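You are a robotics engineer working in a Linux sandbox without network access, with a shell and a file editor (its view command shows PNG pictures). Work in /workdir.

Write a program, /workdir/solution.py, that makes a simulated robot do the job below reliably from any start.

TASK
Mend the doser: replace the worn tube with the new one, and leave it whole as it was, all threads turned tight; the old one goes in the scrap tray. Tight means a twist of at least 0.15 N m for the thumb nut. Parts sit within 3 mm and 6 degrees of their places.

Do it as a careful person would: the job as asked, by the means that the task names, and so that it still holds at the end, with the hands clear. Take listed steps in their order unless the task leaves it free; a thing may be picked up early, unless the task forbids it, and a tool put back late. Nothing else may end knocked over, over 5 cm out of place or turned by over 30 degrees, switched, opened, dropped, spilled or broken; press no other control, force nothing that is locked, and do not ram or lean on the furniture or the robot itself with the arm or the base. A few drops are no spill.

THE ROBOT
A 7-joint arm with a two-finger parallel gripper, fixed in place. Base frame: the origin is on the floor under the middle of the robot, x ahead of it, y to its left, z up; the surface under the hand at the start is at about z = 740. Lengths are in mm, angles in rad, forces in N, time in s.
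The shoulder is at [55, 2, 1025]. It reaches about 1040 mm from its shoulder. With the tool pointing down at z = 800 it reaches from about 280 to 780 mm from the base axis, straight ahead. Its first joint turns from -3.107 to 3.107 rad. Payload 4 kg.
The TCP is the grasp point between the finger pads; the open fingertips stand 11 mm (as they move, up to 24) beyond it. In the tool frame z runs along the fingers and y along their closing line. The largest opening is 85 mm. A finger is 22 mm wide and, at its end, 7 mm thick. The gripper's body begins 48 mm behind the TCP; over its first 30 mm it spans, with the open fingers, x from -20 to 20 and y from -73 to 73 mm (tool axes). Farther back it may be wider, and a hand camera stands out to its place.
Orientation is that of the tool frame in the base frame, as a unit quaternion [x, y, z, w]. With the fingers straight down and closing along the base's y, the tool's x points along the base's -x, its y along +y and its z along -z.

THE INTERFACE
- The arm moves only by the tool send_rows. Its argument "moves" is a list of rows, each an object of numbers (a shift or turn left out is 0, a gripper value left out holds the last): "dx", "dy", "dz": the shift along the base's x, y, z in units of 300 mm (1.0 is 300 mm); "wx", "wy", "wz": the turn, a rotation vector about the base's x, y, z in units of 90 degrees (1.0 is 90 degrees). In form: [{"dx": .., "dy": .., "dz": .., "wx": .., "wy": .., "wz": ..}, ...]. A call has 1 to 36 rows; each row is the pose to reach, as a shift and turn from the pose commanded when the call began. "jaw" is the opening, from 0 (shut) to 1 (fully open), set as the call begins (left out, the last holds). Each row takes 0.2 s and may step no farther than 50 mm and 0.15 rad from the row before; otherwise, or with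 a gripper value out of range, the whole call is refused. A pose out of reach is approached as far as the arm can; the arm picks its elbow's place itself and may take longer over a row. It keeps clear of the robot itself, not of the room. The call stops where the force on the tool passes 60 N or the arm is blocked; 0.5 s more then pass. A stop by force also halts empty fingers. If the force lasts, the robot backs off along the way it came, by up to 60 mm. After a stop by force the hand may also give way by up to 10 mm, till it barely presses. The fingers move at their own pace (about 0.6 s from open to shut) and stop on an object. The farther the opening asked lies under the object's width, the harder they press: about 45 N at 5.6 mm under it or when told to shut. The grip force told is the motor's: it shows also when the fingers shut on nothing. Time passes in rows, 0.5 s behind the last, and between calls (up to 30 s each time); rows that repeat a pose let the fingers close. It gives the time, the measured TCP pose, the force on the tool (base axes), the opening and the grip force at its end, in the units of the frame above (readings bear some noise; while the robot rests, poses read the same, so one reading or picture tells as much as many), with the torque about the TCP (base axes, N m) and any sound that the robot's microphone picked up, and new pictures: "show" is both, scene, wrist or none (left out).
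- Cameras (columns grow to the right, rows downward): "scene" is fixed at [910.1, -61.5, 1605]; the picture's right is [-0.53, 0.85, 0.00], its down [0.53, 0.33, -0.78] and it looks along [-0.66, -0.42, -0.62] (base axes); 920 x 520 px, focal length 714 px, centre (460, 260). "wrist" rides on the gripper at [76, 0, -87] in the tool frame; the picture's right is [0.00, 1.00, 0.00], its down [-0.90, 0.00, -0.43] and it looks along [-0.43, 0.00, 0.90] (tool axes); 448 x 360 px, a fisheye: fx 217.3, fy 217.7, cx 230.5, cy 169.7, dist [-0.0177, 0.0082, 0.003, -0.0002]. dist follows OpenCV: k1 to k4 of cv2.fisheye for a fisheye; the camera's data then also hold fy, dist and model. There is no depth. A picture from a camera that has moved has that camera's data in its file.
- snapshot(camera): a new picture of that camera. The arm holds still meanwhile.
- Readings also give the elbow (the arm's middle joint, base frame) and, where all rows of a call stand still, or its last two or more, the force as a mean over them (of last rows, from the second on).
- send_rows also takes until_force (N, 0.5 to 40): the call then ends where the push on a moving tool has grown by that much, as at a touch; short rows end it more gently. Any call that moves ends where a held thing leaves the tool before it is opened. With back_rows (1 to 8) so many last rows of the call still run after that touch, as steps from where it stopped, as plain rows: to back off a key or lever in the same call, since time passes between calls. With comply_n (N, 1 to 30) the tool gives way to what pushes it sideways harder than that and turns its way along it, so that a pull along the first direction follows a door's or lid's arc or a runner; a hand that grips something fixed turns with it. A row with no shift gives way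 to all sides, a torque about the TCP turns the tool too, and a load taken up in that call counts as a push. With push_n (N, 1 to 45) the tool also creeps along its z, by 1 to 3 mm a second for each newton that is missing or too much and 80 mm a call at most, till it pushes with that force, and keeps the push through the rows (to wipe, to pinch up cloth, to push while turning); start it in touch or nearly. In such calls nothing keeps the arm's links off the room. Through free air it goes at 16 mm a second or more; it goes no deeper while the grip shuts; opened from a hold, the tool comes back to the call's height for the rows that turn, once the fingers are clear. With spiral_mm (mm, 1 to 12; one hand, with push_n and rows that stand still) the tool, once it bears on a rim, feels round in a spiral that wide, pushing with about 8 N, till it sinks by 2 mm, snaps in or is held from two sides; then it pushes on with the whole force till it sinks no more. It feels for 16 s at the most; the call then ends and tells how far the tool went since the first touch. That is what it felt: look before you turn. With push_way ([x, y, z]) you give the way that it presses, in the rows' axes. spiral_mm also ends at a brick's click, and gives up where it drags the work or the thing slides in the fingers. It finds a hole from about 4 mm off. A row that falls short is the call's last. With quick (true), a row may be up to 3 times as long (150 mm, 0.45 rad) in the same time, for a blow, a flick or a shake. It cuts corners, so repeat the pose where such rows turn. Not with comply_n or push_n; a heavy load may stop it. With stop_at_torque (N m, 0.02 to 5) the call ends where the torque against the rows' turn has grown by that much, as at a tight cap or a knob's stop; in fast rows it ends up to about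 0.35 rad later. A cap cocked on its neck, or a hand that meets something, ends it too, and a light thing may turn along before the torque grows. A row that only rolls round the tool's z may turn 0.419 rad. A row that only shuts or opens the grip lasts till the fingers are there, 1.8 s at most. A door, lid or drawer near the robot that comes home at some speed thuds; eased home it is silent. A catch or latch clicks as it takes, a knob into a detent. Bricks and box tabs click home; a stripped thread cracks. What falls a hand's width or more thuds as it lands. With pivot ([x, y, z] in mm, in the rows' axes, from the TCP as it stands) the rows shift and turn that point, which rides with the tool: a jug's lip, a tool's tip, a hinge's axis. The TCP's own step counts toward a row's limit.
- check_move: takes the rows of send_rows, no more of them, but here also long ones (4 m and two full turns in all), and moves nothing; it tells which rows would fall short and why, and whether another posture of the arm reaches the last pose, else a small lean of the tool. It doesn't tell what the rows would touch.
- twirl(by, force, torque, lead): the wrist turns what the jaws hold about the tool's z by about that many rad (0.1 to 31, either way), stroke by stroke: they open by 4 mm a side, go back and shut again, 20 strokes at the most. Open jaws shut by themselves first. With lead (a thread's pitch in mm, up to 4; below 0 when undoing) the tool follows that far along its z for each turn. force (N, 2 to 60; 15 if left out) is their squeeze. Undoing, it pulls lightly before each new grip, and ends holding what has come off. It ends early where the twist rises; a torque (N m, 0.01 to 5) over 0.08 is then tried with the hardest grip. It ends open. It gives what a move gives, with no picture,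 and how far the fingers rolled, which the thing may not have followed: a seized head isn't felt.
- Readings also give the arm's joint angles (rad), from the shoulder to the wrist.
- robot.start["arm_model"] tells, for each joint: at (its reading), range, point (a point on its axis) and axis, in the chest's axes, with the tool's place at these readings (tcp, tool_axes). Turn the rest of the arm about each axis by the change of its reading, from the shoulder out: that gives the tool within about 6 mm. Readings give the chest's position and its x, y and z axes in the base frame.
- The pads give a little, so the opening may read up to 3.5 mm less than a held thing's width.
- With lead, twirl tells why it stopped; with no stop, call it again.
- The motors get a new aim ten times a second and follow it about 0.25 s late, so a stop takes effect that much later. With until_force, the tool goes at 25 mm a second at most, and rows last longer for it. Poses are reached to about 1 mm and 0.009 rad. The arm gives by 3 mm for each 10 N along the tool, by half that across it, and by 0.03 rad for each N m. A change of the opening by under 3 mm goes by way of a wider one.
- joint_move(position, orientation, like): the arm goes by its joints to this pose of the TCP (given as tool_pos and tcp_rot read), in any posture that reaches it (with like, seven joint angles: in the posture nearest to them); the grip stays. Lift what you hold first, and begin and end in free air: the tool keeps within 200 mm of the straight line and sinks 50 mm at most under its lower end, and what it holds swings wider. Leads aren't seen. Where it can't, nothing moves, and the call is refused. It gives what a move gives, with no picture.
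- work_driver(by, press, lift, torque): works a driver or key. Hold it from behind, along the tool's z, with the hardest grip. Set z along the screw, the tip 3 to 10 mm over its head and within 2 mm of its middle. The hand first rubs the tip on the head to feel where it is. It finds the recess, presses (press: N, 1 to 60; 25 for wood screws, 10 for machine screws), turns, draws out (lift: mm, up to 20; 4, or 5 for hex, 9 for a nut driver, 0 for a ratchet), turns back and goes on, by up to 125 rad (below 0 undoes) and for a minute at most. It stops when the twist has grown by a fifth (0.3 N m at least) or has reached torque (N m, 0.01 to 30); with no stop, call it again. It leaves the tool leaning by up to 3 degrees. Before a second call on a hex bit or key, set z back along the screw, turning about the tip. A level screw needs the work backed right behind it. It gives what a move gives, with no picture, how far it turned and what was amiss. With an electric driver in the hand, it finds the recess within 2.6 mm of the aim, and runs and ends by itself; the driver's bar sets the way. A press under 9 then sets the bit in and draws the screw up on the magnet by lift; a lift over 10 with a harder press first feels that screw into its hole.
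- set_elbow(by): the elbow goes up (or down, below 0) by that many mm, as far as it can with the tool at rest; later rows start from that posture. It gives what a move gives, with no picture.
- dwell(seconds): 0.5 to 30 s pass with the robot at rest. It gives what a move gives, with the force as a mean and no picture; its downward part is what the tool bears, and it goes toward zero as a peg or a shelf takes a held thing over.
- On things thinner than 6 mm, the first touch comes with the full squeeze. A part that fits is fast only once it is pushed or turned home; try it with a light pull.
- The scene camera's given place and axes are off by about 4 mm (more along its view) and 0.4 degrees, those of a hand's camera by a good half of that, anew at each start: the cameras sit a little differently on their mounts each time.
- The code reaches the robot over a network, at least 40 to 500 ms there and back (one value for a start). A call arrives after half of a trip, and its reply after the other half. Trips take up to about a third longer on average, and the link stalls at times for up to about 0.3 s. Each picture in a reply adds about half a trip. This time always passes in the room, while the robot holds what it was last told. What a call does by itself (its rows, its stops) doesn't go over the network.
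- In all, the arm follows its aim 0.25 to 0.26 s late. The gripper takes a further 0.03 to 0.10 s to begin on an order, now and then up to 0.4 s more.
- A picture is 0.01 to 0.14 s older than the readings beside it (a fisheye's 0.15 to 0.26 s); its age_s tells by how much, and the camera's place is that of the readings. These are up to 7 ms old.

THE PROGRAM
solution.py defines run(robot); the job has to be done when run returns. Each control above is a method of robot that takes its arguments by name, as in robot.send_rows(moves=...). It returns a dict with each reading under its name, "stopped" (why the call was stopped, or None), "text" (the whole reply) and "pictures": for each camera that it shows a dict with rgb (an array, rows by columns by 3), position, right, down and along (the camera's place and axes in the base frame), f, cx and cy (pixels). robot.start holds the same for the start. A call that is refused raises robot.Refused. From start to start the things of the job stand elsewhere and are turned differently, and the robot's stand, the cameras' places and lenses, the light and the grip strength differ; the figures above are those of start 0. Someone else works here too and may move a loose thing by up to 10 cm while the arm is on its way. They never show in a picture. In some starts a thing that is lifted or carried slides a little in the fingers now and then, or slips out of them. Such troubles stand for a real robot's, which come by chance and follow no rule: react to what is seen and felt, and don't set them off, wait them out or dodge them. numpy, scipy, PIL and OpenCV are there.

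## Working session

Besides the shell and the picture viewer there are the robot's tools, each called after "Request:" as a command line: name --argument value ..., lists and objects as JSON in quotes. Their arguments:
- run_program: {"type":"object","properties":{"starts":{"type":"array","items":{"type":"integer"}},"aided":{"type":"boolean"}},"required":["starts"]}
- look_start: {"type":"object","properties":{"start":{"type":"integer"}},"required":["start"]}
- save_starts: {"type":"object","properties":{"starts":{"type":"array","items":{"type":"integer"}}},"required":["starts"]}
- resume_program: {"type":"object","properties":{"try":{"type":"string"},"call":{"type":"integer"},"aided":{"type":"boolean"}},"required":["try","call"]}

Start 0 reads:
t: 0.0
tool_pos: [-88.9, -365.4, 1086.2]
tcp_rot: [0.0, 1.0, 0.0, 0.0]
contact_force: [-0.6, -0.1, -0.3]
torque: [-0.01, -0.02, 0.0]
gripper_width: 85.2
grasp_force: 0.0
joint angles: [-1.934, 0.197, 0.035, 1.506, -0.007, 1.438, -1.173]
elbow: [29.0, -76.9, 1437.0]
chest position: [0.0, -0.0, 1024.7]
chest axes: [[1.0, 0.0, 0.0], [0.0, 1.0, 0.0], [0.0, 0.0, 1.0]]
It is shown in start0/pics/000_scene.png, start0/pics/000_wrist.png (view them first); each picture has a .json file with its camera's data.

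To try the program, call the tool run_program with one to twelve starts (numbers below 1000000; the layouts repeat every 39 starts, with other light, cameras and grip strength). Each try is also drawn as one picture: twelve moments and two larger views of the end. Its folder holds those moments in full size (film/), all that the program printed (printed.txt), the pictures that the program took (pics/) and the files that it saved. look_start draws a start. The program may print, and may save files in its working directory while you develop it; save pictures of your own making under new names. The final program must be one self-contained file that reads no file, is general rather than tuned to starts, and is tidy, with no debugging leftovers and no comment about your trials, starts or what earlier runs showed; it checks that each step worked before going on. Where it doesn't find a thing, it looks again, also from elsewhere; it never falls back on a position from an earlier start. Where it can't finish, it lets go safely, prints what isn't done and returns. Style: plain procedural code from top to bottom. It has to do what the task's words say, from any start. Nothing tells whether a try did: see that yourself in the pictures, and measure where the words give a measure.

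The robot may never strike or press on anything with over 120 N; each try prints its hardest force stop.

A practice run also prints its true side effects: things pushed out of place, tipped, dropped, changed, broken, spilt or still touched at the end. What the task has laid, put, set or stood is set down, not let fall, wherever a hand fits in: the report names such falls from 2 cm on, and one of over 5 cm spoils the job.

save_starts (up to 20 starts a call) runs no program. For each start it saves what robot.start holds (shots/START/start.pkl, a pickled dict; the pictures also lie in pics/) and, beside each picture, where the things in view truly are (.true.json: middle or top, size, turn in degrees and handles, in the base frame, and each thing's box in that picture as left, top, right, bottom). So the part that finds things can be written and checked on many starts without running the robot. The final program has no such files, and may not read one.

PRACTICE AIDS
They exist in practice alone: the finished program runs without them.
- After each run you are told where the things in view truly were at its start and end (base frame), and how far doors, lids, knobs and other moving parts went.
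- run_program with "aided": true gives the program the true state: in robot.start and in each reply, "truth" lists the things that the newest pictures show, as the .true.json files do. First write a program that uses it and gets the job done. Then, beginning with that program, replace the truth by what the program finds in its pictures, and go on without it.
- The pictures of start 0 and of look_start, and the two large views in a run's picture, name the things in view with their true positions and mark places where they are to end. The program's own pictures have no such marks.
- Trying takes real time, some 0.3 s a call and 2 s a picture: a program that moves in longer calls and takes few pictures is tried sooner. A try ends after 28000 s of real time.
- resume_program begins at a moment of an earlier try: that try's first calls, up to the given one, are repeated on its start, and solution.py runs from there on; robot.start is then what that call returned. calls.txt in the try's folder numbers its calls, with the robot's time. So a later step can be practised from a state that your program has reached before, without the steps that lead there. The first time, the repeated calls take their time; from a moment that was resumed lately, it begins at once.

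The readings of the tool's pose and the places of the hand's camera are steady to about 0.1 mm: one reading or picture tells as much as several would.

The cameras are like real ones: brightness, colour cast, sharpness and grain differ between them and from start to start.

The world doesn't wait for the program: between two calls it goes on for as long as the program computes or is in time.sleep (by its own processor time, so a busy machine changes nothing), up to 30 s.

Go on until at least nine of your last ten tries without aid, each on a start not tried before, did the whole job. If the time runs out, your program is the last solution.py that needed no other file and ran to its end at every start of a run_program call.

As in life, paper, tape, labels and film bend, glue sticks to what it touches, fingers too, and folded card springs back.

```bash
cd /workdir; ls -laR . | head -50; cat start0/pics/*.json
```

```text
.:
total 16
drwxr-xr-x  4 agent agent 4096 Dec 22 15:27 .
drwxr-xr-x 22 root  root  4096 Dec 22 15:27 ..
drwxr-xr-x  2 agent agent 4096 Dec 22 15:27 pics
drwxr-xr-x  3 agent agent 4096 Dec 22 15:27 start0

./pics:
total 8
drwxr-xr-x 2 agent agent 4096 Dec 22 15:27 .
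drwxr-xr-x 4 agent agent 4096 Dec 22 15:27 ..

./start0:
total 12
drwxr-xr-x 3 agent agent 4096 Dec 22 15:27 .
drwxr-xr-x 4 agent agent 4096 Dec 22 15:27 ..
drwxr-xr-x 2 agent agent 4096 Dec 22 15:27 pics

./start0/pics:
total 972
drwxr-xr-x 2 agent agent   4096 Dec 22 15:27 .
drwxr-xr-x 3 agent agent   4096 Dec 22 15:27 ..
-rw-r--r-- 1 agent agent    196 Jan  1  1970 000_scene.json
-rw-r--r-- 1 agent agent 744148 Jan  1  1970 000_scene.png
-rw-r--r-- 1 agent agent    269 Jan  1  1970 000_wrist.json
-rw-r--r-- 1 agent agent 232846 Jan  1  1970 000_wrist.png
{"position": [910.1, -61.5, 1605.0], "right": [-0.5322, 0.8466, 0.0], "down": [0.5275, 0.3317, -0.7821], "along": [-0.6621, -0.4163, -0.6231], "f": 714.3, "cx": 460.0, "cy": 260.0, "age_s": 0.082}{"position": [-163.9, -365.2, 1173.8], "right": [-0.0012, 1.0, 0.0002], "down": [0.9026, 0.001, 0.4304], "along": [0.4304, 0.0007, -0.9026], "f": 217.3, "cx": 230.5, "cy": 169.7, "fy": 217.7, "dist": [-0.0177, 0.0082, 0.003, -0.0002], "model": "fisheye", "age_s": 0.22}
```

View /workdir/start0/pics/000_scene.png

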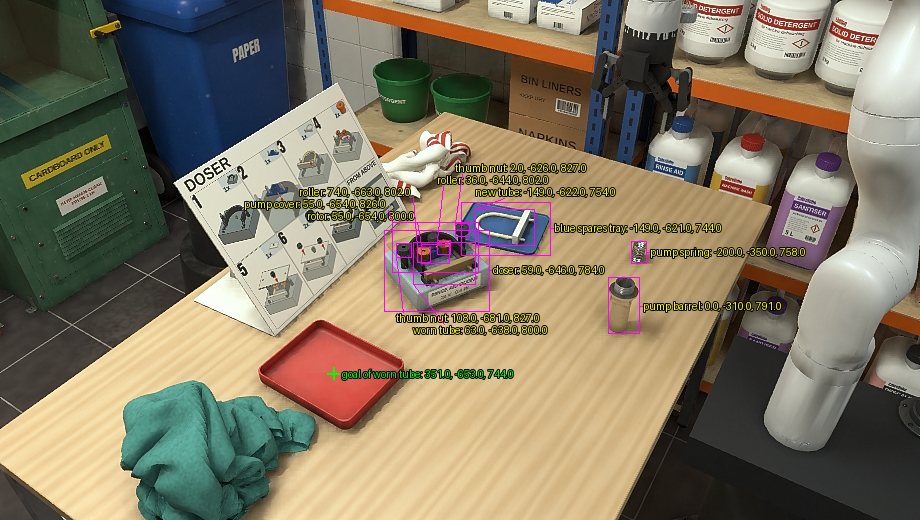

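View /workdir/start0/pics/000_wrist.png

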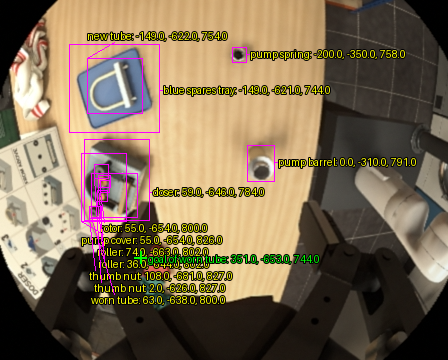

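Request:
save_starts --starts '[0,1,2,3,4,5,6,7,8,9,10,11,12,13,14,15,16,17,18,19]'

```text
shots/0: start.pkl, pics/000_scene.true.json, pics/000_wrist.true.json
shots/1: start.pkl, pics/000_scene.true.json, pics/000_wrist.true.json
shots/2: start.pkl, pics/000_scene.true.json, pics/000_wrist.true.json
shots/3: start.pkl, pics/000_scene.true.json, pics/000_wrist.true.json
shots/4: start.pkl, pics/000_scene.true.json, pics/000_wrist.true.json
shots/5: start.pkl, pics/000_scene.true.json, pics/000_wrist.true.json
shots/6: start.pkl, pics/000_scene.true.json, pics/000_wrist.true.json
shots/7: start.pkl, pics/000_scene.true.json, pics/000_wrist.true.json
shots/8: start.pkl, pics/000_scene.true.json, pics/000_wrist.true.json
shots/9: start.pkl, pics/000_scene.true.json, pics/000_wrist.true.json
shots/10: start.pkl, pics/000_scene.true.json, pics/000_wrist.true.json
shots/11: start.pkl, pics/000_scene.true.json, pics/000_wrist.true.json
shots/12: start.pkl, pics/000_scene.true.json, pics/000_wrist.true.json
shots/13: start.pkl, pics/000_scene.true.json, pics/000_wrist.true.json
shots/14: start.pkl, pics/000_scene.true.json, pics/000_wrist.true.json
shots/15: start.pkl, pics/000_scene.true.json, pics/000_wrist.true.json
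shots/16: start.pkl, pics/000_scene.true.json, pics/000_wrist.true.json
shots/17: start.pkl, pics/000_scene.true.json, pics/000_wrist.true.json
shots/18: start.pkl, pics/000_scene.true.json, pics/000_wrist.true.json
shots/19: start.pkl, pics/000_scene.true.json, pics/000_wrist.true.json
```

```bash
cd /workdir; ls -R shots | head -40; cat shots/0/pics/*.true.json; nproc; free -g; python3 -c "import cv2,scipy,numpy;print(cv2.__version__,scipy.__version__,numpy.__version__)"; pip list 2>/dev/null
```

```text
shots:
0
1
10
11
12
13
14
15
16
17
18
19
2
3
4
5
6
7
8
9

shots/0:
pics
start.pkl

shots/0/pics:
000_scene.json
000_scene.png
000_scene.true.json
000_wrist.json
000_wrist.png
000_wrist.true.json

shots/1:
pics
start.pkl

shots/1/pics:
000_scene.json
{"time_s": 0.0, "things": [{"name": "doser", "centre": [59.0, -646.0, 784.0], "size": [150.0, 135.0, 88.0], "yaw": 153.0, "tilt": 0, "foot_top_z": [740.0, 828.0], "box": [384, 230, 489, 311]}, {"name": "new tube", "centre": [-149.0, -622.0, 754.0], "size": [98.0, 116.0, 23.0], "yaw": -167.0, "tilt": 0, "foot_top_z": [743.0, 766.0], "box": [475, 209, 534, 245]}, {"name": "rotor", "centre": [55.0, -654.0, 800.0], "size": [56.0, 14.0, 20.0], "yaw": 153.0, "tilt": 0, "foot_top_z": [790.0, 810.0], "box": [421, 244, 449, 263]}, {"name": "pump cover", "centre": [55.0, -654.0, 826.0], "size": [146.0, 92.0, 24.0], "yaw": 153.0, "tilt": 0, "foot_top_z": [814.0, 838.0], "box": [392, 222, 478, 272]}, {"name": "roller", "centre": [74.0, -663.0, 802.0], "size": [25.0, 25.0, 19.0], "yaw": 153.0, "tilt": 0, "foot_top_z": [793.0, 812.0], "box": [417, 247, 430, 262]}, {"name": "roller", "centre": [36.0, -644.0, 802.0], "size": [25.0, 25.0, 19.0], "yaw": 153.0, "tilt": 0, "foot_top_z": [793.0, 812.0], "box": [437, 240, 450, 254]}, {"name":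 "thumb nut", "centre": [108.0, -681.0, 827.0], "size": [25.0, 25.0, 18.0], "yaw": 153.0, "tilt": 0, "foot_top_z": [818.0, 836.0], "box": [396, 243, 411, 257]}, {"name": "thumb nut", "centre": [2.0, -626.0, 827.0], "size": [25.0, 25.0, 18.0], "yaw": 153.0, "tilt": 0, "foot_top_z": [818.0, 836.0], "box": [455, 223, 469, 236]}, {"name": "worn tube", "centre": [63.0, -638.0, 800.0], "size": [98.0, 116.0, 23.0], "yaw": 153.0, "tilt": 0, "foot_top_z": [789.0, 812.0], "box": [413, 242, 475, 284]}, {"name": "scrap", "top": [351.0, -653.0, 744.0], "size": [144.0, 184.0], "yaw": 178.0}, {"name": "pump barrel", "centre": [0.0, -310.0, 791.0], "size": [48.0, 48.0, 102.0], "yaw": -173.0, "tilt": 0, "foot_top_z": [740.0, 842.0], "box": [608, 277, 639, 333]}, {"name": "pump spring", "centre": [-200.0, -350.0, 758.0], "size": [25.0, 24.0, 36.0], "yaw": -168.0, "tilt": 0, "foot_top_z": [740.0, 776.0], "box": [631, 241, 646, 263]}, {"name": "blue spares tray", "centre": [-149.0, -621.0, 744.0], "size": [140.0, 170.0, 8.0], "yaw": -167.0, "tilt": 0, "foot_top_z": [740.0, 748.0], "box": [461, 202, 550, 255]}]}{"time_s": 0.0, "things": [{"name": "doser", "centre": [59.0, -646.0, 784.0], "size": [150.0, 135.0, 88.0], "yaw": 153.0, "tilt": 0, "foot_top_z": [740.0, 828.0], "box": [84, 139, 149, 220]}, {"name": "new tube", "centre": [-149.0, -622.0, 754.0], "size": [98.0, 116.0, 23.0], "yaw": -167.0, "tilt": 0, "foot_top_z": [743.0, 766.0], "box": [87, 58, 142, 113]}, {"name": "rotor", "centre": [55.0, -654.0, 800.0], "size": [56.0, 14.0, 20.0], "yaw": 153.0, "tilt": 0, "foot_top_z": [790.0, 810.0], "box": [100, 180, 109, 192]}, {"name": "pump cover", "centre": [55.0, -654.0, 826.0], "size": [146.0, 92.0, 24.0], "yaw": 153.0, "tilt": 0, "foot_top_z": [814.0, 838.0], "box": [81, 153, 126, 221]},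 {"name": "roller", "centre": [74.0, -663.0, 802.0], "size": [25.0, 25.0, 19.0], "yaw": 153.0, "tilt": 0, "foot_top_z": [793.0, 812.0], "box": [97, 190, 107, 201]}, {"name": "roller", "centre": [36.0, -644.0, 802.0], "size": [25.0, 25.0, 19.0], "yaw": 153.0, "tilt": 0, "foot_top_z": [793.0, 812.0], "box": [98, 175, 110, 187]}, {"name": "thumb nut", "centre": [108.0, -681.0, 827.0], "size": [25.0, 25.0, 18.0], "yaw": 153.0, "tilt": 0, "foot_top_z": [818.0, 836.0], "box": [89, 206, 101, 218]}, {"name": "thumb nut", "centre": [2.0, -626.0, 827.0], "size": [25.0, 25.0, 18.0], "yaw": 153.0, "tilt": 0, "foot_top_z": [818.0, 836.0], "box": [94, 164, 108, 178]}, {"name": "worn tube", "centre": [63.0, -638.0, 800.0], "size": [98.0, 116.0, 23.0], "yaw": 153.0, "tilt": 0, "foot_top_z": [789.0, 812.0], "box": [91, 173, 137, 217]}, {"name": "scrap", "top": [351.0, -653.0, 744.0], "size": [144.0, 184.0], "yaw": 178.0}, {"name": "pump barrel", "centre": [0.0, -310.0, 791.0], "size": [48.0, 48.0, 102.0], "yaw": -173.0, "tilt": 0, "foot_top_z": [740.0, 842.0], "box": [247, 145, 274, 181]}, {"name": "pump spring", "centre": [-200.0, -350.0, 758.0], "size": [25.0, 24.0, 36.0], "yaw": -168.0, "tilt": 0, "foot_top_z": [740.0, 776.0], "box": [232, 47, 246, 62]}, {"name": "blue spares tray", "centre": [-149.0, -621.0, 744.0], "size": [140.0, 170.0, 8.0], "yaw": -167.0, "tilt": 0, "foot_top_z": [740.0, 748.0], "box": [69, 44, 159, 132]}]}2
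               total        used        free      shared  buff/cache   available
Mem:               3           0           3           0           0           3
Swap:              0           0           0
4.12.0 1.16.1 2.3.5
```

Request:
save_starts --starts '[20,21,22,23,24,25,26,27,28,29,30,31,32,33,34,35,36,37,38]'

```text
shots/20: start.pkl, pics/000_scene.true.json, pics/000_wrist.true.json
shots/21: start.pkl, pics/000_scene.true.json, pics/000_wrist.true.json
shots/22: start.pkl, pics/000_scene.true.json, pics/000_wrist.true.json
shots/23: start.pkl, pics/000_scene.true.json, pics/000_wrist.true.json
shots/24: start.pkl, pics/000_scene.true.json, pics/000_wrist.true.json
shots/25: start.pkl, pics/000_scene.true.json, pics/000_wrist.true.json
shots/26: start.pkl, pics/000_scene.true.json, pics/000_wrist.true.json
shots/27: start.pkl, pics/000_scene.true.json, pics/000_wrist.true.json
shots/28: start.pkl, pics/000_scene.true.json, pics/000_wrist.true.json
shots/29: start.pkl, pics/000_scene.true.json, pics/000_wrist.true.json
shots/30: start.pkl, pics/000_scene.true.json, pics/000_wrist.true.json
shots/31: start.pkl, pics/000_scene.true.json, pics/000_wrist.true.json
shots/32: start.pkl, pics/000_scene.true.json, pics/000_wrist.true.json
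shots/33: start.pkl, pics/000_scene.true.json, pics/000_wrist.true.json
shots/34: start.pkl, pics/000_scene.true.json, pics/000_wrist.true.json
shots/35: start.pkl, pics/000_scene.true.json, pics/000_wrist.true.json
shots/36: start.pkl, pics/000_scene.true.json, pics/000_wrist.true.json
shots/37: start.pkl, pics/000_scene.true.json, pics/000_wrist.true.json
shots/38: start.pkl, pics/000_scene.true.json, pics/000_wrist.true.json
```

```bash
cd /workdir; mkdir -p v; cat > t1.py <<'E'
import pickle, json, numpy as np, cv2
s=pickle.load(open('shots/0/start.pkl','rb'))
for k,v in s.items():
    if k!='pictures': print(k,v)
for k,v in s['pictures'].items(): print(k,{a:b for a,b in v.items() if a!='rgb'})
im=cv2.imread('shots/0/pics/000_scene.png')
cv2.imwrite('v/a.png',cv2.resize(im[70:345,165:405],None,fx=4,fy=4,interpolation=cv2.INTER_CUBIC))
cv2.imwrite('v/b.png',cv2.resize(im[190:325,370:570],None,fx=6,fy=6,interpolation=cv2.INTER_CUBIC))
E
python3 t1.py
```

```text
stopped None
text t: 0.0
tool_pos: [-88.9, -365.4, 1086.2]
tcp_rot: [0.0, 1.0, 0.0, 0.0]
contact_force: [-0.6, -0.1, -0.3]
torque: [-0.01, -0.02, 0.0]
gripper_width: 85.2
grasp_force: 0.0
joint angles: [-1.934, 0.197, 0.035, 1.506, -0.007, 1.438, -1.173]
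elbow: [29.0, -76.9, 1437.0]
chest position: [0.0, -0.0, 1024.7]
chest axes: [[1.0, 0.0, 0.0], [0.0, 1.0, 0.0], [0.0, 0.0, 1.0]]
t 0.0
tool_pos [-88.9, -365.4, 1086.2]
tcp_rot [0.0, 1.0, 0.0, 0.0]
contact_force [-0.6, -0.1, -0.3]
torque [-0.01, -0.02, 0.0]
gripper_width 85.2
grasp_force 0.0
joint angles [-1.934, 0.197, 0.035, 1.506, -0.007, 1.438, -1.173]
elbow [29.0, -76.9, 1437.0]
chest position [0.0, -0.0, 1024.7]
chest axes [[1.0, 0.0, 0.0], [0.0, 1.0, 0.0], [0.0, 0.0, 1.0]]
arm_model {'at': [-1.93313, 0.1974, 0.03491, 1.50552, -0.00681, 1.43833, -1.17286], 'range': [[-3.05433, 3.05433], [-2.19911, 2.19911], [-3.05433, 3.05433], [0.03491, 2.53073], [-3.05433, 3.05433], [-2.04204, 2.04204], [-3.05433, 3.05433]], 'point': [[60.0, 0.0, -128.4], [55.0, 1.9, 0.0], [34.4, -34.4, 206.3], [25.6, -75.5, 412.5], [-48.5, -268.4, 385.1], [-89.0, -365.3, 371.1], [-88.9, -365.4, 203.7]], 'axis': [[0.0, 0.0, 1.0], [0.9351, -0.3545, 0.0], [0.0695, 0.1834, -0.9806], [0.9223, -0.3863, -0.0069], [0.3838, 0.914, 0.1317], [0.922, -0.3871, -0.0002], [0.0003, 0.0003, 1.0]], 'slides': [False, False, False, False, False, False, False], 'tcp': [-88.9, -365.5, 61.6], 'tool_axes': [[-1.0, -0.0004, 0.0003], [-0.0004, 1.0, -0.0003], [-0.0003, -0.0003, -1.0]]}
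scene {'position': array([ 910.1,  -61.5, 1605. ]), 'right': array([-0.5322,  0.8466,  0.    ]), 'down': array([ 0.5275,  0.3317, -0.7821]), 'along': array([-0.6621, -0.4163, -0.6231]), 'f': 714.3, 'cx': 460.0, 'cy': 260.0, 'age_s': 0.082}
wrist {'position': array([-163.9, -365.2, 1173.8]), 'right': array([-1.2e-03,  1.0e+00,  2.0e-04]), 'down': array([0.9026, 0.001 , 0.4304]), 'along': array([ 4.304e-01,  7.000e-04, -9.026e-01]), 'f': 217.3, 'cx': 230.5, 'cy': 169.7, 'fy': 217.7, 'dist': array([-0.0177,  0.0082,  0.003 , -0.0002]), 'model': 'fisheye', 'age_s': 0.22}
```

View /workdir/v/a.png

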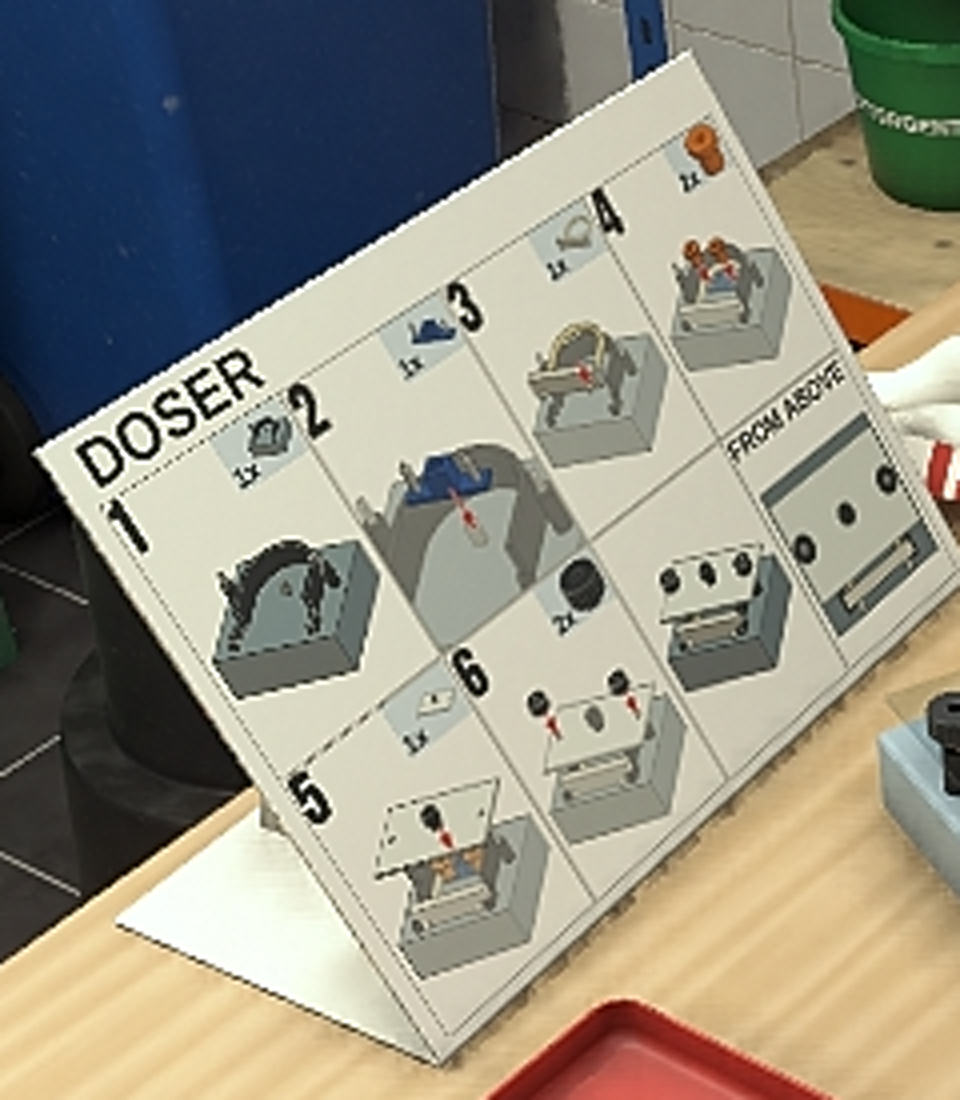

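View /workdir/v/b.png

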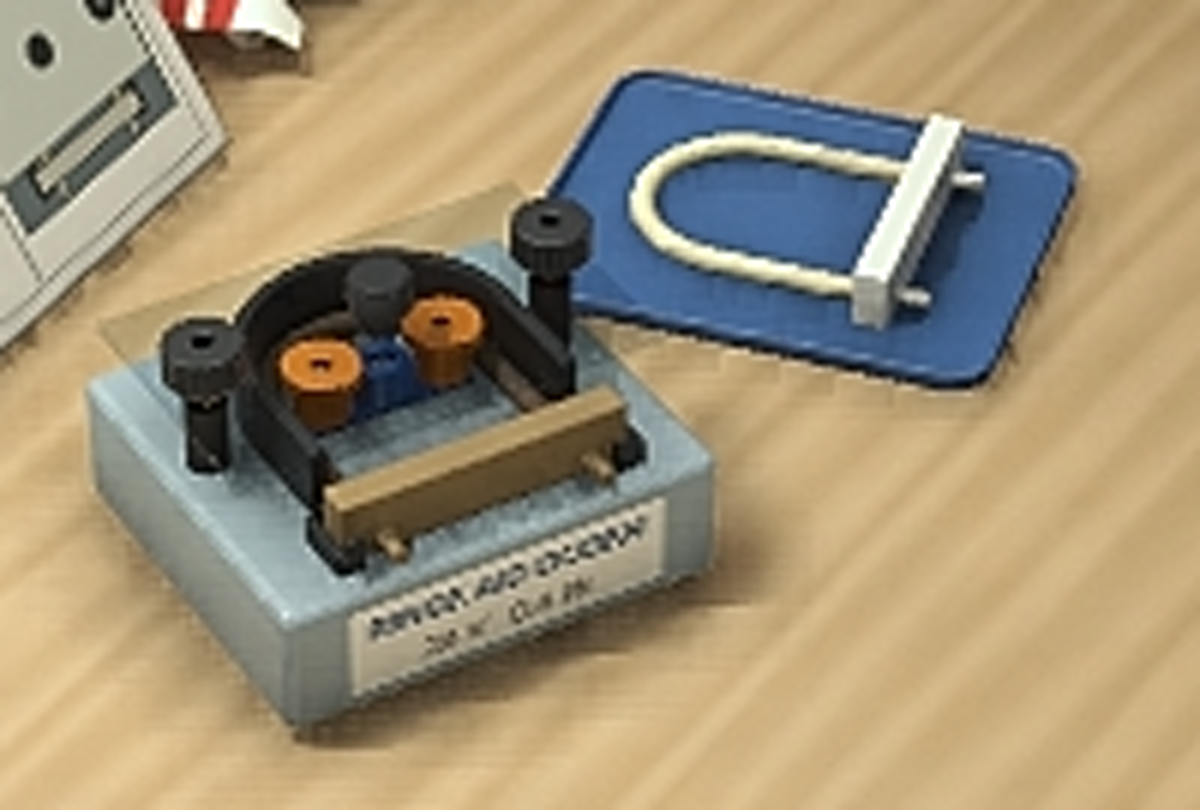

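```bash
cd /workdir; cat > t2.py <<'E'
import pickle, json, numpy as np, cv2
for i in range(39):
    s=pickle.load(open(f'shots/{i}/start.pkl','rb'))
    T={}
    for c in ('scene','wrist'):
        t=json.load(open(f'shots/{i}/pics/000_{c}.true.json'))['things']
        T[c]=t
    t=T['scene']
    def g(n):
        return [(list(map(int,x.get('centre',x.get('top')))),int(x['yaw'])) for x in t if x['name']==n]
    print(i,np.round(s['tool_pos']).astype(int),'D',g('doser'),'rot',g('rotor')[0][1] if g('rotor') else None,'N',g('new tube'),'S',g('scrap'),'cam',s['pictures']['scene']['position'].astype(int),int(s['pictures']['scene']['f']), len(T['scene']),len(T['wrist']))
    print('      ',[(x['name'],list(map(int,x['centre']))) for x in t if x['name'] not in('doser','new tube','scrap','rotor','roller','thumb nut','worn tube','pump cover','blue spares tray')], set((x['name'],tuple(x['size'])) for x in t if x['name'] in ('doser','pump cover')) if i<3 else '')
ims=[cv2.resize(cv2.imread(f'shots/{i}/pics/000_scene.png'),(613,346),interpolation=cv2.INTER_AREA) for i in range(12)]
cv2.imwrite('v/a.png',np.vstack([np.hstack(ims[r*3:r*3+3]) for r in range(4)]))
E
python3 t2.py
```

```text
0 [ -89 -365 1086] D [([59, -646, 784], 153)] rot 153 N [([-149, -622, 754], -167)] S [([351, -653, 744], 178)] cam [ 910  -61 1605] 714 13 13
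       [('pump barrel', [0, -310, 791]), ('pump spring', [-200, -350, 758])] {('pump cover', (146.0, 92.0, 24.0)), ('doser', (150.0, 135.0, 88.0))}
1 [-114 -359 1068] D [([116, -580, 784], 166)] rot 166 N [([-89, -723, 754], 177)] S [([358, -668, 744], -178)] cam [ 843 -409 1354] 628 12 12
       [('pump spring', [-150, -450, 758]), ('pump barrel', [50, -410, 791])] {('pump cover', (146.0, 92.0, 24.0)), ('doser', (150.0, 135.0, 88.0))}
2 [ 373 -266 1004] D [([165, -569, 784], -139)] rot -139 N [([-121, -590, 754], 36)] S [([395, -612, 744], 179)] cam [-443  -44 1848] 714 12 12
       [('pump barrel', [50, -310, 791]), ('scrap tray', [395, -612, 752])] {('pump cover', (146.0, 92.0, 24.0)), ('doser', (150.0, 135.0, 88.0))}
3 [ 326 -324 1012] D [([119, -517, 784], -133)] rot -133 N [([-97, -619, 754], -167)] S [([391, -660, 744], 177)] cam [-312 -297 1596] 637 12 12
       [('pump barrel', [50, -310, 791]), ('scrap tray', [391, -660, 752])] 
4 [  95 -364 1095] D [([112, -557, 784], 117)] rot 117 N [([-141, -699, 754], -160)] S [([327, -768, 744], 171)] cam [-523 -480 1475] 612 11 11
       [('pump barrel', [0, -410, 791])] 
5 [ 452   85 1072] D [([444, -33, 784], -72)] rot -72 N [([579, -349, 753], 163)] S [([593, 187, 744], -99)] cam [  75 -553 1511] 689 12 12
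       [('pump barrel', [310, -100, 791]), ('scrap tray', [593, 187, 752])] 
6 [  70 -414 1037] D [([59, -515, 784], 144)] rot 144 N [([-185, -586, 754], -174)] S [([279, -608, 744], -165)] cam [ 530  -77 1422] 688 14 14
       [('pump barrel', [-50, -310, 791]), ('scrap tray', [279, -608, 752]), ('pump spring', [-250, -350, 758])] 
7 [ 321 -329 1086] D [([52, -614, 784], 170)] rot 170 N [([-186, -642, 754], 145)] S [([292, -646, 744], 177)] cam [-509 -326 1513] 658 10 10
       [] 
8 [ 259 -372 1014] D [([317, -448, 784], -146)] rot -146 N [([489, -591, 750], -51)] S [([542, -342, 744], -108)] cam [-133 -674 1486] 714 14 14
       [('pump barrel', [148, -361, 791]), ('pump spring', [35, -530, 758]), ('scrap tray', [542, -342, 752])] 
9 [ 117 -411 1006] D [([447, -514, 784], -103)] rot -103 N [([269, -673, 756], -179)] S [([630, -380, 744], -121)] cam [ 662   29 1536] 634 13 13
       [('pump barrel', [148, -361, 791]), ('pump spring', [35, -530, 758])] 
10 [ 242 -410 1041] D [([-6, -620, 784], 163)] rot 163 N [([-252, -662, 754], 179)] S [([190, -594, 744], 179)] cam [-610 -275 1395] 692 13 13
       [('scrap tray', [190, -594, 752]), ('pump barrel', [-100, -310, 791]), ('teal t-shirt', [483, -682, 784])] 
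11 [ 420  111 1052] D [([653, -75, 784], -28)] rot -28 N [([648, -316, 754], 154)] S [([672, 171, 744], -85)] cam [ 406 -545 1596] 605 12 12
       [('pump barrel', [310, -150, 791]), ('scrap tray', [672, 171, 752])] 
12 [-187 -326 1070] D [([115, -544, 784], -165)] rot -165 N [([-159, -703, 754], 175)] S [([185, -756, 744], -176)] cam [ 485 -356 1635] 714 12 12
       [('pump spring', [-200, -450, 758]), ('pump barrel', [0, -410, 791])] 
13 [ -62 -456 1028] D [([138, -519, 784], -163)] rot -163 N [([-129, -688, 754], 179)] S [([196, -745, 744], 25)] cam [ 663 -240 1439] 714 13 13
       [('pump barrel', [0, -410, 791]), ('pump spring', [-200, -450, 758])] 
14 [ 478 -258 1004] D [([670, -32, 784], -128)] rot -128 N [([400, 115, 750], 6)] S [([651, 229, 744], -72)] cam [ 255  422 1541] 609 13 13
       [('pump spring', [350, -300, 758]), ('pump barrel', [310, -100, 791])] 
15 [  -6 -376 1066] D [([335, -462, 784], -129)] rot -129 N [([265, -668, 754], -115)] S [([595, -315, 744], -130)] cam [ 614   35 1607] 624 12 12
       [('pump barrel', [148, -361, 791]), ('pump spring', [35, -530, 758])] 
16 [ 292 -352 1055] D [([16, -556, 784], -165)] rot -165 N [([-167, -607, 755], 179)] S [([249, -620, 744], 171)] cam [-492 -235 1438] 701 12 12
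       [('scrap tray', [249, -620, 752]), ('pump barrel', [-50, -360, 791])] 
17 [-159 -341 1053] D [([183, -602, 784], 154)] rot 154 N [([293, -827, 750], -148)] S [([419, -548, 744], -155)] cam [ 461   54 1611] 714 11 11
       [('pump barrel', [7, -573, 791])] 
18 [ 195 -416 1082] D [([389, -441, 784], -162)] rot -162 N [([485, -631, 750], -154)] S [([658, -339, 744], -139)] cam [ 622  209 1483] 688 13 13
       [('pump barrel', [219, -361, 791]), ('pump spring', [106, -530, 758])] 
19 [ 401 -314 1052] D [([95, -539, 784], 148)] rot 148 N [([-126, -596, 754], 160)] S [([334, -672, 744], -171)] cam [-328 -142 1517] 668 10 10
       [] 
20 [ 249 -386 1062] D [([29, -700, 784], -169)] rot -169 N [([-195, -573, 754], -29)] S [([275, -586, 744], 176)] cam [-603 -255 1324] 647 12 12
       [('scrap tray', [275, -586, 752]), ('pump barrel', [-50, -310, 791])] 
21 [-220 -385 1002] D [([66, -594, 784], 165)] rot 165 N [([-151, -723, 754], -173)] S [([352, -677, 744], -180)] cam [ 883 -207 1751] 714 13 13
       [('pump spring', [-200, -450, 758]), ('pump barrel', [0, -410, 791])] 
22 [  57  372 1098] D [([488, 491, 784], 114)] rot 114 N [([343, 645, 754], -79)] S [([650, 314, 744], 136)] cam [1156  318 1439] 516 12 12
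       [('doser leaflet', [283, 283, 873]), ('glass cloth', [46, 551, 767])] 
23 [ 436  147 1029] D [([319, 539, 784], -10)] rot -10 N [([514, 766, 754], 27)] S [([94, 676, 744], 30)] cam [-477  507 1435] 671 12 12
       [('pump barrel', [400, 410, 791]), ('pump spring', [600, 450, 758])] 
24 [ 251 -385 1075] D [([33, -632, 784], 153)] rot 153 N [([-223, -580, 754], 97)] S [([227, -644, 744], -178)] cam [-423 -171 1456] 646 11 11
       [('scrap tray', [227, -644, 752])] 
25 [ 296 -322 1004] D [([107, -512, 784], -159)] rot -159 N [([-104, -580, 757], -167)] S [([337, -583, 744], 176)] cam [-532 -184 1814] 714 12 12
       [('pump barrel', [0, -310, 791]), ('scrap tray', [337, -583, 752])] 
26 [-160 -341 1040] D [([86, -563, 784], 161)] rot 161 N [([-141, -677, 754], -155)] S [([341, -670, 744], -179)] cam [ 730 -418 1466] 613 13 13
       [('pump spring', [-200, -400, 758]), ('pump barrel', [0, -360, 791])] 
27 [  31 -375 1081] D [([133, -586, 784], -160)] rot -160 N [([-153, -664, 754], -179)] S [([340, -701, 744], -177)] cam [-431 -390 1521] 615 12 12
       [('pump barrel', [0, -360, 791]), ('pump spring', [-200, -400, 758])] 
28 [ -13 -448 1021] D [([101, -636, 784], 178)] rot 178 N [([-57, -438, 750], 39)] S [([289, -645, 744], -169)] cam [ 642 -216 1400] 638 13 13
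       [('pump barrel', [-50, -310, 791]), ('pump spring', [-250, -350, 758])] 
29 [ 457 -248 1051] D [([120, -553, 784], 158)] rot 158 N [([-140, -651, 754], 75)] S [([348, -620, 744], 176)] cam [-489  -59 1398] 714 10 10
       [] 
30 [ 369 -247 1097] D [([100, -547, 784], 178)] rot 178 N [([87, -761, 750], 108)] S [([290, -704, 744], 171)] cam [ 793 -402 1503] 714 10 10
       [] 
31 [ 509  -72 1071] D [([381, -424, 784], -144)] rot -144 N [([285, -620, 754], -75)] S [([626, -281, 744], -135)] cam [-196 -442 1487] 697 11 11
       [('scrap tray', [626, -281, 752])] 
32 [ 210  405 1040] D [([468, 469, 784], -175)] rot -175 N [([490, 731, 750], 33)] S [([648, 319, 744], 123)] cam [ 473 1062 1476] 581 13 13
       [('doser leaflet', [283, 283, 873]), ('glass cloth', [47, 551, 767])] 
33 [ 333 -260 1006] D [([447, -572, 784], -170)] rot -170 N [([241, -685, 754], -159)] S [([538, -350, 744], -146)] cam [ 582  -33 1575] 607 12 12
       [('pump barrel', [148, -361, 791]), ('scrap tray', [538, -350, 752])] 
34 [-264 -376 1005] D [([-6, -559, 784], 174)] rot 174 N [([-170, -443, 750], -6)] S [([264, -579, 744], -179)] cam [ 991 -223 1492] 714 13 13
       [('pump spring', [-250, -350, 758]), ('pump barrel', [-50, -310, 791])] 
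35 [ 449  100 1049] D [([450, 39, 784], -13)] rot -13 N [([605, -161, 754], -92)] S [([573, 292, 744], -71)] cam [  37  670 1362] 670 14 14
       [('pump barrel', [310, 0, 791]), ('scrap tray', [573, 292, 752]), ('pump spring', [350, -200, 758])] 
36 [ 386 -258 1088] D [([478, -518, 784], -174)] rot -174 N [([295, -622, 754], -75)] S [([595, -339, 744], -139)] cam [ 616  240 1816] 714 12 12
       [('pump barrel', [148, -361, 791]), ('scrap tray', [595, -339, 752])] 
37 [ -28 -375 1056] D [([94, -590, 784], 164)] rot 164 N [([13, -821, 750], 90)] S [([299, -771, 744], 177)] cam [-536 -253 1831] 714 12 12
       [('pump barrel', [-50, -460, 791]), ('pump spring', [-250, -500, 758])] 
38 [ 408 -281 1005] D [([105, -454, 784], 173)] rot 173 N [([-203, -736, 754], -178)] S [([282, -694, 744], 175)] cam [ 629 -286 1607] 714 10 10
       [] 
```

View /workdir/v/a.png

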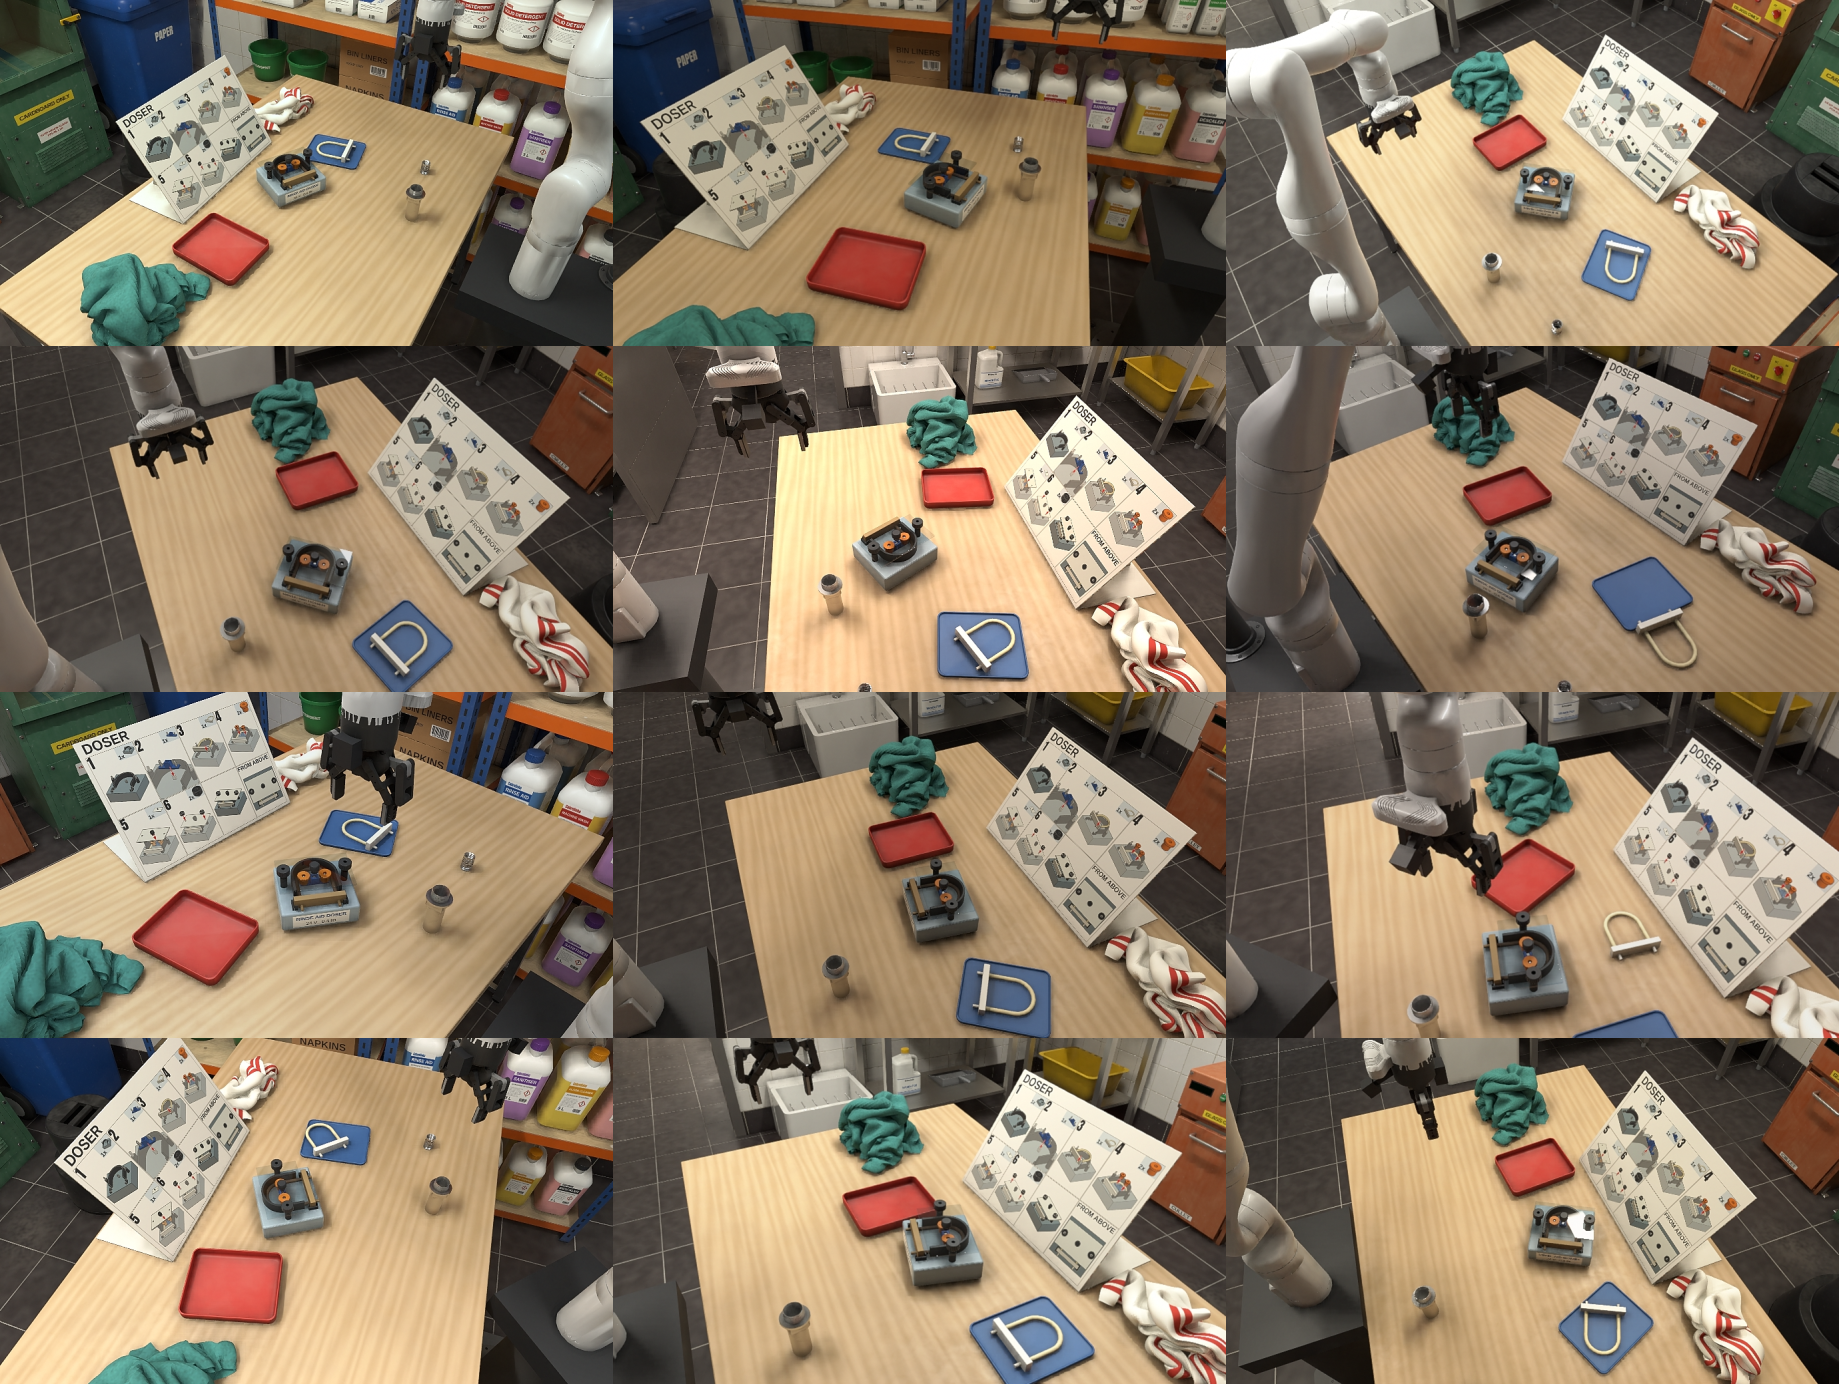

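```bash
cd /workdir; cat > t3.py <<'E'
import pickle, json, numpy as np, cv2
ims=[cv2.resize(cv2.imread(f'shots/{i}/pics/000_scene.png'),(460,260),interpolation=cv2.INTER_AREA) for i in range(12,39)]
for k,im in enumerate(ims): cv2.putText(im,str(k+12),(5,250),0,1,(0,255,255),2)
ims.append(ims[0]*0)
cv2.imwrite('v/a.png',np.vstack([np.hstack(ims[r*4:r*4+4]) for r in range(7)]))
for i in range(39):
    t=json.load(open(f'shots/{i}/pics/000_scene.true.json'))['things']
    s=pickle.load(open(f'shots/{i}/start.pkl','rb'))
    n=[x for x in t if x['name']=='new tube'][0]
    d=[x for x in t if x['name']=='rotor'][0]
    w=s['pictures']['wrist']
    print(i,n['tilt'],n['foot_top_z'],'r',int(np.hypot(*n['centre'][:2])),int(np.hypot(*d['centre'][:2])),s['tcp_rot'],s['joint angles'],s['chest position'][2],w['f'],w['cx'],w['cy'])
E
python3 t3.py
```

```text
0 0 [743.0, 766.0] r 639 656 [0.0, 1.0, 0.0, 0.0] [-1.934, 0.197, 0.035, 1.506, -0.007, 1.438, -1.173] 1024.7 217.3 230.5 169.7
1 0 [743.0, 766.0] r 728 599 [0.0, 1.0, 0.0, 0.0] [-1.991, 0.213, 0.044, 1.545, -0.009, 1.384, -1.107] 1025.0 217.3 230.5 169.7
2 0 [743.0, 766.0] r 602 599 [0.0, 1.0, 0.0, 0.0] [-0.538, 0.284, 0.225, 1.667, -0.068, 1.197, -2.363] 1024.8 217.3 230.5 169.7
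3 0 [743.0, 766.0] r 626 537 [0.0, 1.0, 0.0, 0.0] [-0.871, 0.297, 0.021, 1.616, -0.005, 1.229, -2.248] 1024.6 217.3 230.5 169.7
4 0 [743.0, 766.0] r 713 570 [0.0, 1.0, 0.0, 0.0] [-1.475, 0.127, 0.005, 1.562, 0.0, 1.45, -1.662] 1024.7 217.3 230.5 169.7
5 3 [738.0, 767.0] r 676 452 [0.0, 1.0, 0.0, 0.0] [-0.56, 0.422, -1.154, 1.501, 0.387, 1.47, 2.543] 1024.8 217.3 230.5 169.7
6 0 [743.0, 766.0] r 614 524 [0.0, 1.0, 0.0, 0.0] [-1.536, 0.267, 0.021, 1.576, -0.007, 1.299, -1.585] 1024.8 217.3 230.5 169.7
7 0 [743.0, 766.0] r 668 625 [0.0, 1.0, 0.0, 0.0] [-0.885, 0.258, 0.024, 1.428, -0.007, 1.456, -2.232] 1024.6 217.3 230.5 169.7
8 0 [739.0, 762.0] r 767 558 [0.0, 1.0, 0.0, 0.0] [-1.066, 0.3, 0.023, 1.604, -0.007, 1.237, -2.051] 1024.8 217.3 230.5 169.7
9 2 [742.0, 770.0] r 724 688 [0.0, 1.0, 0.0, 0.0] [-1.415, 0.291, 0.028, 1.644, -0.009, 1.206, -1.696] 1024.8 217.3 230.5 169.7
10 0 [743.0, 766.0] r 708 628 [0.0, 1.0, 0.0, 0.0] [-1.136, 0.344, 0.026, 1.454, -0.009, 1.344, -1.979] 1024.7 217.3 230.5 169.7
11 0 [743.0, 766.0] r 720 660 [0.0, 1.0, 0.0, 0.0] [-0.593, 0.421, -1.278, 1.625, 0.407, 1.403, 2.412] 1024.7 217.3 230.5 169.7
12 0 [743.0, 766.0] r 720 565 [0.0, 1.0, 0.0, 0.0] [-2.194, 0.239, 0.037, 1.506, -0.009, 1.396, -0.909] 1024.8 217.3 230.5 169.7
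13 0 [743.0, 766.0] r 699 545 [0.0, 1.0, 0.0, 0.0] [-1.833, 0.407, 0.007, 1.401, -0.003, 1.333, -1.302] 1024.7 217.3 230.5 169.7
14 0 [739.0, 762.0] r 416 678 [0.0, 1.0, 0.0, 0.0] [-0.236, 0.49, 0.52, 1.4, -0.244, 1.314, -2.377] 1024.6 217.3 230.5 169.7
15 0 [743.0, 766.0] r 718 579 [0.0, 1.0, 0.0, 0.0] [-1.721, 0.176, 0.033, 1.597, -0.005, 1.368, -1.388] 1024.6 217.3 230.5 169.7
16 1 [742.0, 767.0] r 629 565 [0.0, 1.0, 0.0, 0.0] [-0.934, 0.272, 0.075, 1.508, -0.021, 1.363, -2.129] 1024.9 217.3 230.5 169.7
17 0 [739.0, 762.0] r 877 636 [0.0, 1.0, 0.0, 0.0] [-2.126, 0.237, 0.023, 1.564, -0.005, 1.342, -0.993] 1024.9 217.3 230.5 169.7
18 0 [739.0, 762.0] r 795 596 [0.0, 1.0, 0.0, 0.0] [-0.979, 0.307, 0.398, 1.393, -0.119, 1.464, -1.768] 1024.9 217.3 230.5 169.7
19 0 [743.0, 766.0] r 609 554 [0.0, 1.0, 0.0, 0.0] [-0.52, 0.379, 0.342, 1.382, -0.126, 1.401, -2.281] 1025.0 217.3 230.5 169.7
20 0 [743.0, 766.0] r 605 709 [0.0, 1.0, 0.0, 0.0] [-1.093, 0.29, 0.037, 1.461, -0.01, 1.391, -2.012] 1024.7 217.3 230.5 169.7
21 0 [743.0, 766.0] r 738 605 [0.0, 1.0, 0.0, 0.0] [-2.196, 0.433, 0.01, 1.443, -0.005, 1.265, -0.935] 1024.9 217.3 230.5 169.7
22 0 [743.0, 766.0] r 730 683 [-0.001, 1.0, 0.0, 0.0] [1.552, 0.141, -0.028, 1.538, 0.003, 1.461, 1.562] 1024.9 217.3 230.5 169.7
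23 0 [743.0, 766.0] r 922 635 [0.0, 1.0, 0.0, 0.0] [-0.353, 0.428, -1.051, 1.602, 0.379, 1.333, 2.391] 1024.7 217.3 230.5 169.7
24 0 [743.0, 766.0] r 621 640 [0.0, 1.0, 0.0, 0.0] [-1.1, 0.286, 0.021, 1.426, -0.007, 1.431, -2.021] 1024.7 217.3 230.5 169.7
25 3 [742.0, 771.0] r 589 532 [0.0, 1.0, 0.0, 0.0] [-0.874, 0.258, 0.086, 1.7, -0.023, 1.185, -2.176] 1024.9 217.3 230.5 169.7
26 0 [743.0, 766.0] r 691 577 [0.0, 1.0, -0.001, 0.0] [-2.147, 0.244, 0.0, 1.593, 0.0, 1.302, -0.993] 1024.7 217.3 230.5 169.7
27 0 [743.0, 766.0] r 681 610 [0.0, 1.0, 0.0, 0.0] [-1.651, 0.157, 0.0, 1.573, 0.0, 1.412, -1.491] 1024.8 217.3 230.5 169.7
28 0 [739.0, 762.0] r 441 652 [0.0, 1.0, 0.0, 0.0] [-1.724, 0.37, 0.016, 1.48, -0.005, 1.292, -1.4] 1024.8 217.3 230.5 169.7
29 0 [743.0, 766.0] r 665 573 [0.0, 1.0, 0.0, 0.0] [-0.136, 0.426, 0.668, 1.377, -0.262, 1.428, -2.344] 1025.0 217.3 230.5 169.7
30 0 [739.0, 762.0] r 765 564 [0.0, 1.0, 0.0, 0.0] [-0.457, 0.195, 0.278, 1.48, -0.054, 1.473, -2.407] 1024.9 217.3 230.5 169.7
31 0 [743.0, 766.0] r 682 578 [0.001, 1.0, 0.0, 0.0] [0.206, 0.367, 0.552, 1.37, -0.19, 1.459, -2.805] 1024.6 217.3 230.5 169.7
32 0 [739.0, 762.0] r 880 656 [0.0, 1.0, 0.0, 0.0] [1.201, 0.309, -0.017, 1.508, 0.005, 1.325, 1.923] 1024.8 217.3 230.5 169.7
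33 0 [743.0, 766.0] r 726 733 [0.0, 1.0, 0.0, 0.0] [-0.639, 0.204, 0.154, 1.761, -0.033, 1.178, -2.339] 1025.0 217.3 230.5 169.7
34 0 [739.0, 762.0] r 474 568 [0.0, 1.0, -0.001, 0.0] [-2.131, 0.478, 0.246, 1.37, -0.119, 1.306, -0.759] 1024.8 217.3 230.5 169.7
35 0 [743.0, 766.0] r 626 454 [0.0, 1.0, 0.0, 0.0] [-0.513, 0.433, -1.126, 1.559, 0.394, 1.401, 2.498] 1024.9 217.3 230.5 169.7
36 0 [743.0, 766.0] r 688 712 [0.0, 1.0, 0.0, 0.0] [-0.45, 0.248, 0.297, 1.443, -0.072, 1.461, -2.396] 1024.8 217.3 230.5 169.7
37 0 [739.0, 762.0] r 821 605 [0.0, 1.0, 0.0, 0.0] [-1.78, 0.19, 0.03, 1.616, -0.005, 1.337, -1.33] 1024.7 217.3 230.5 169.7
38 0 [743.0, 766.0] r 763 474 [0.0, 1.0, 0.0, 0.0] [-0.532, 0.365, 0.215, 1.548, -0.08, 1.239, -2.382] 1024.6 217.3 230.5 169.7
```

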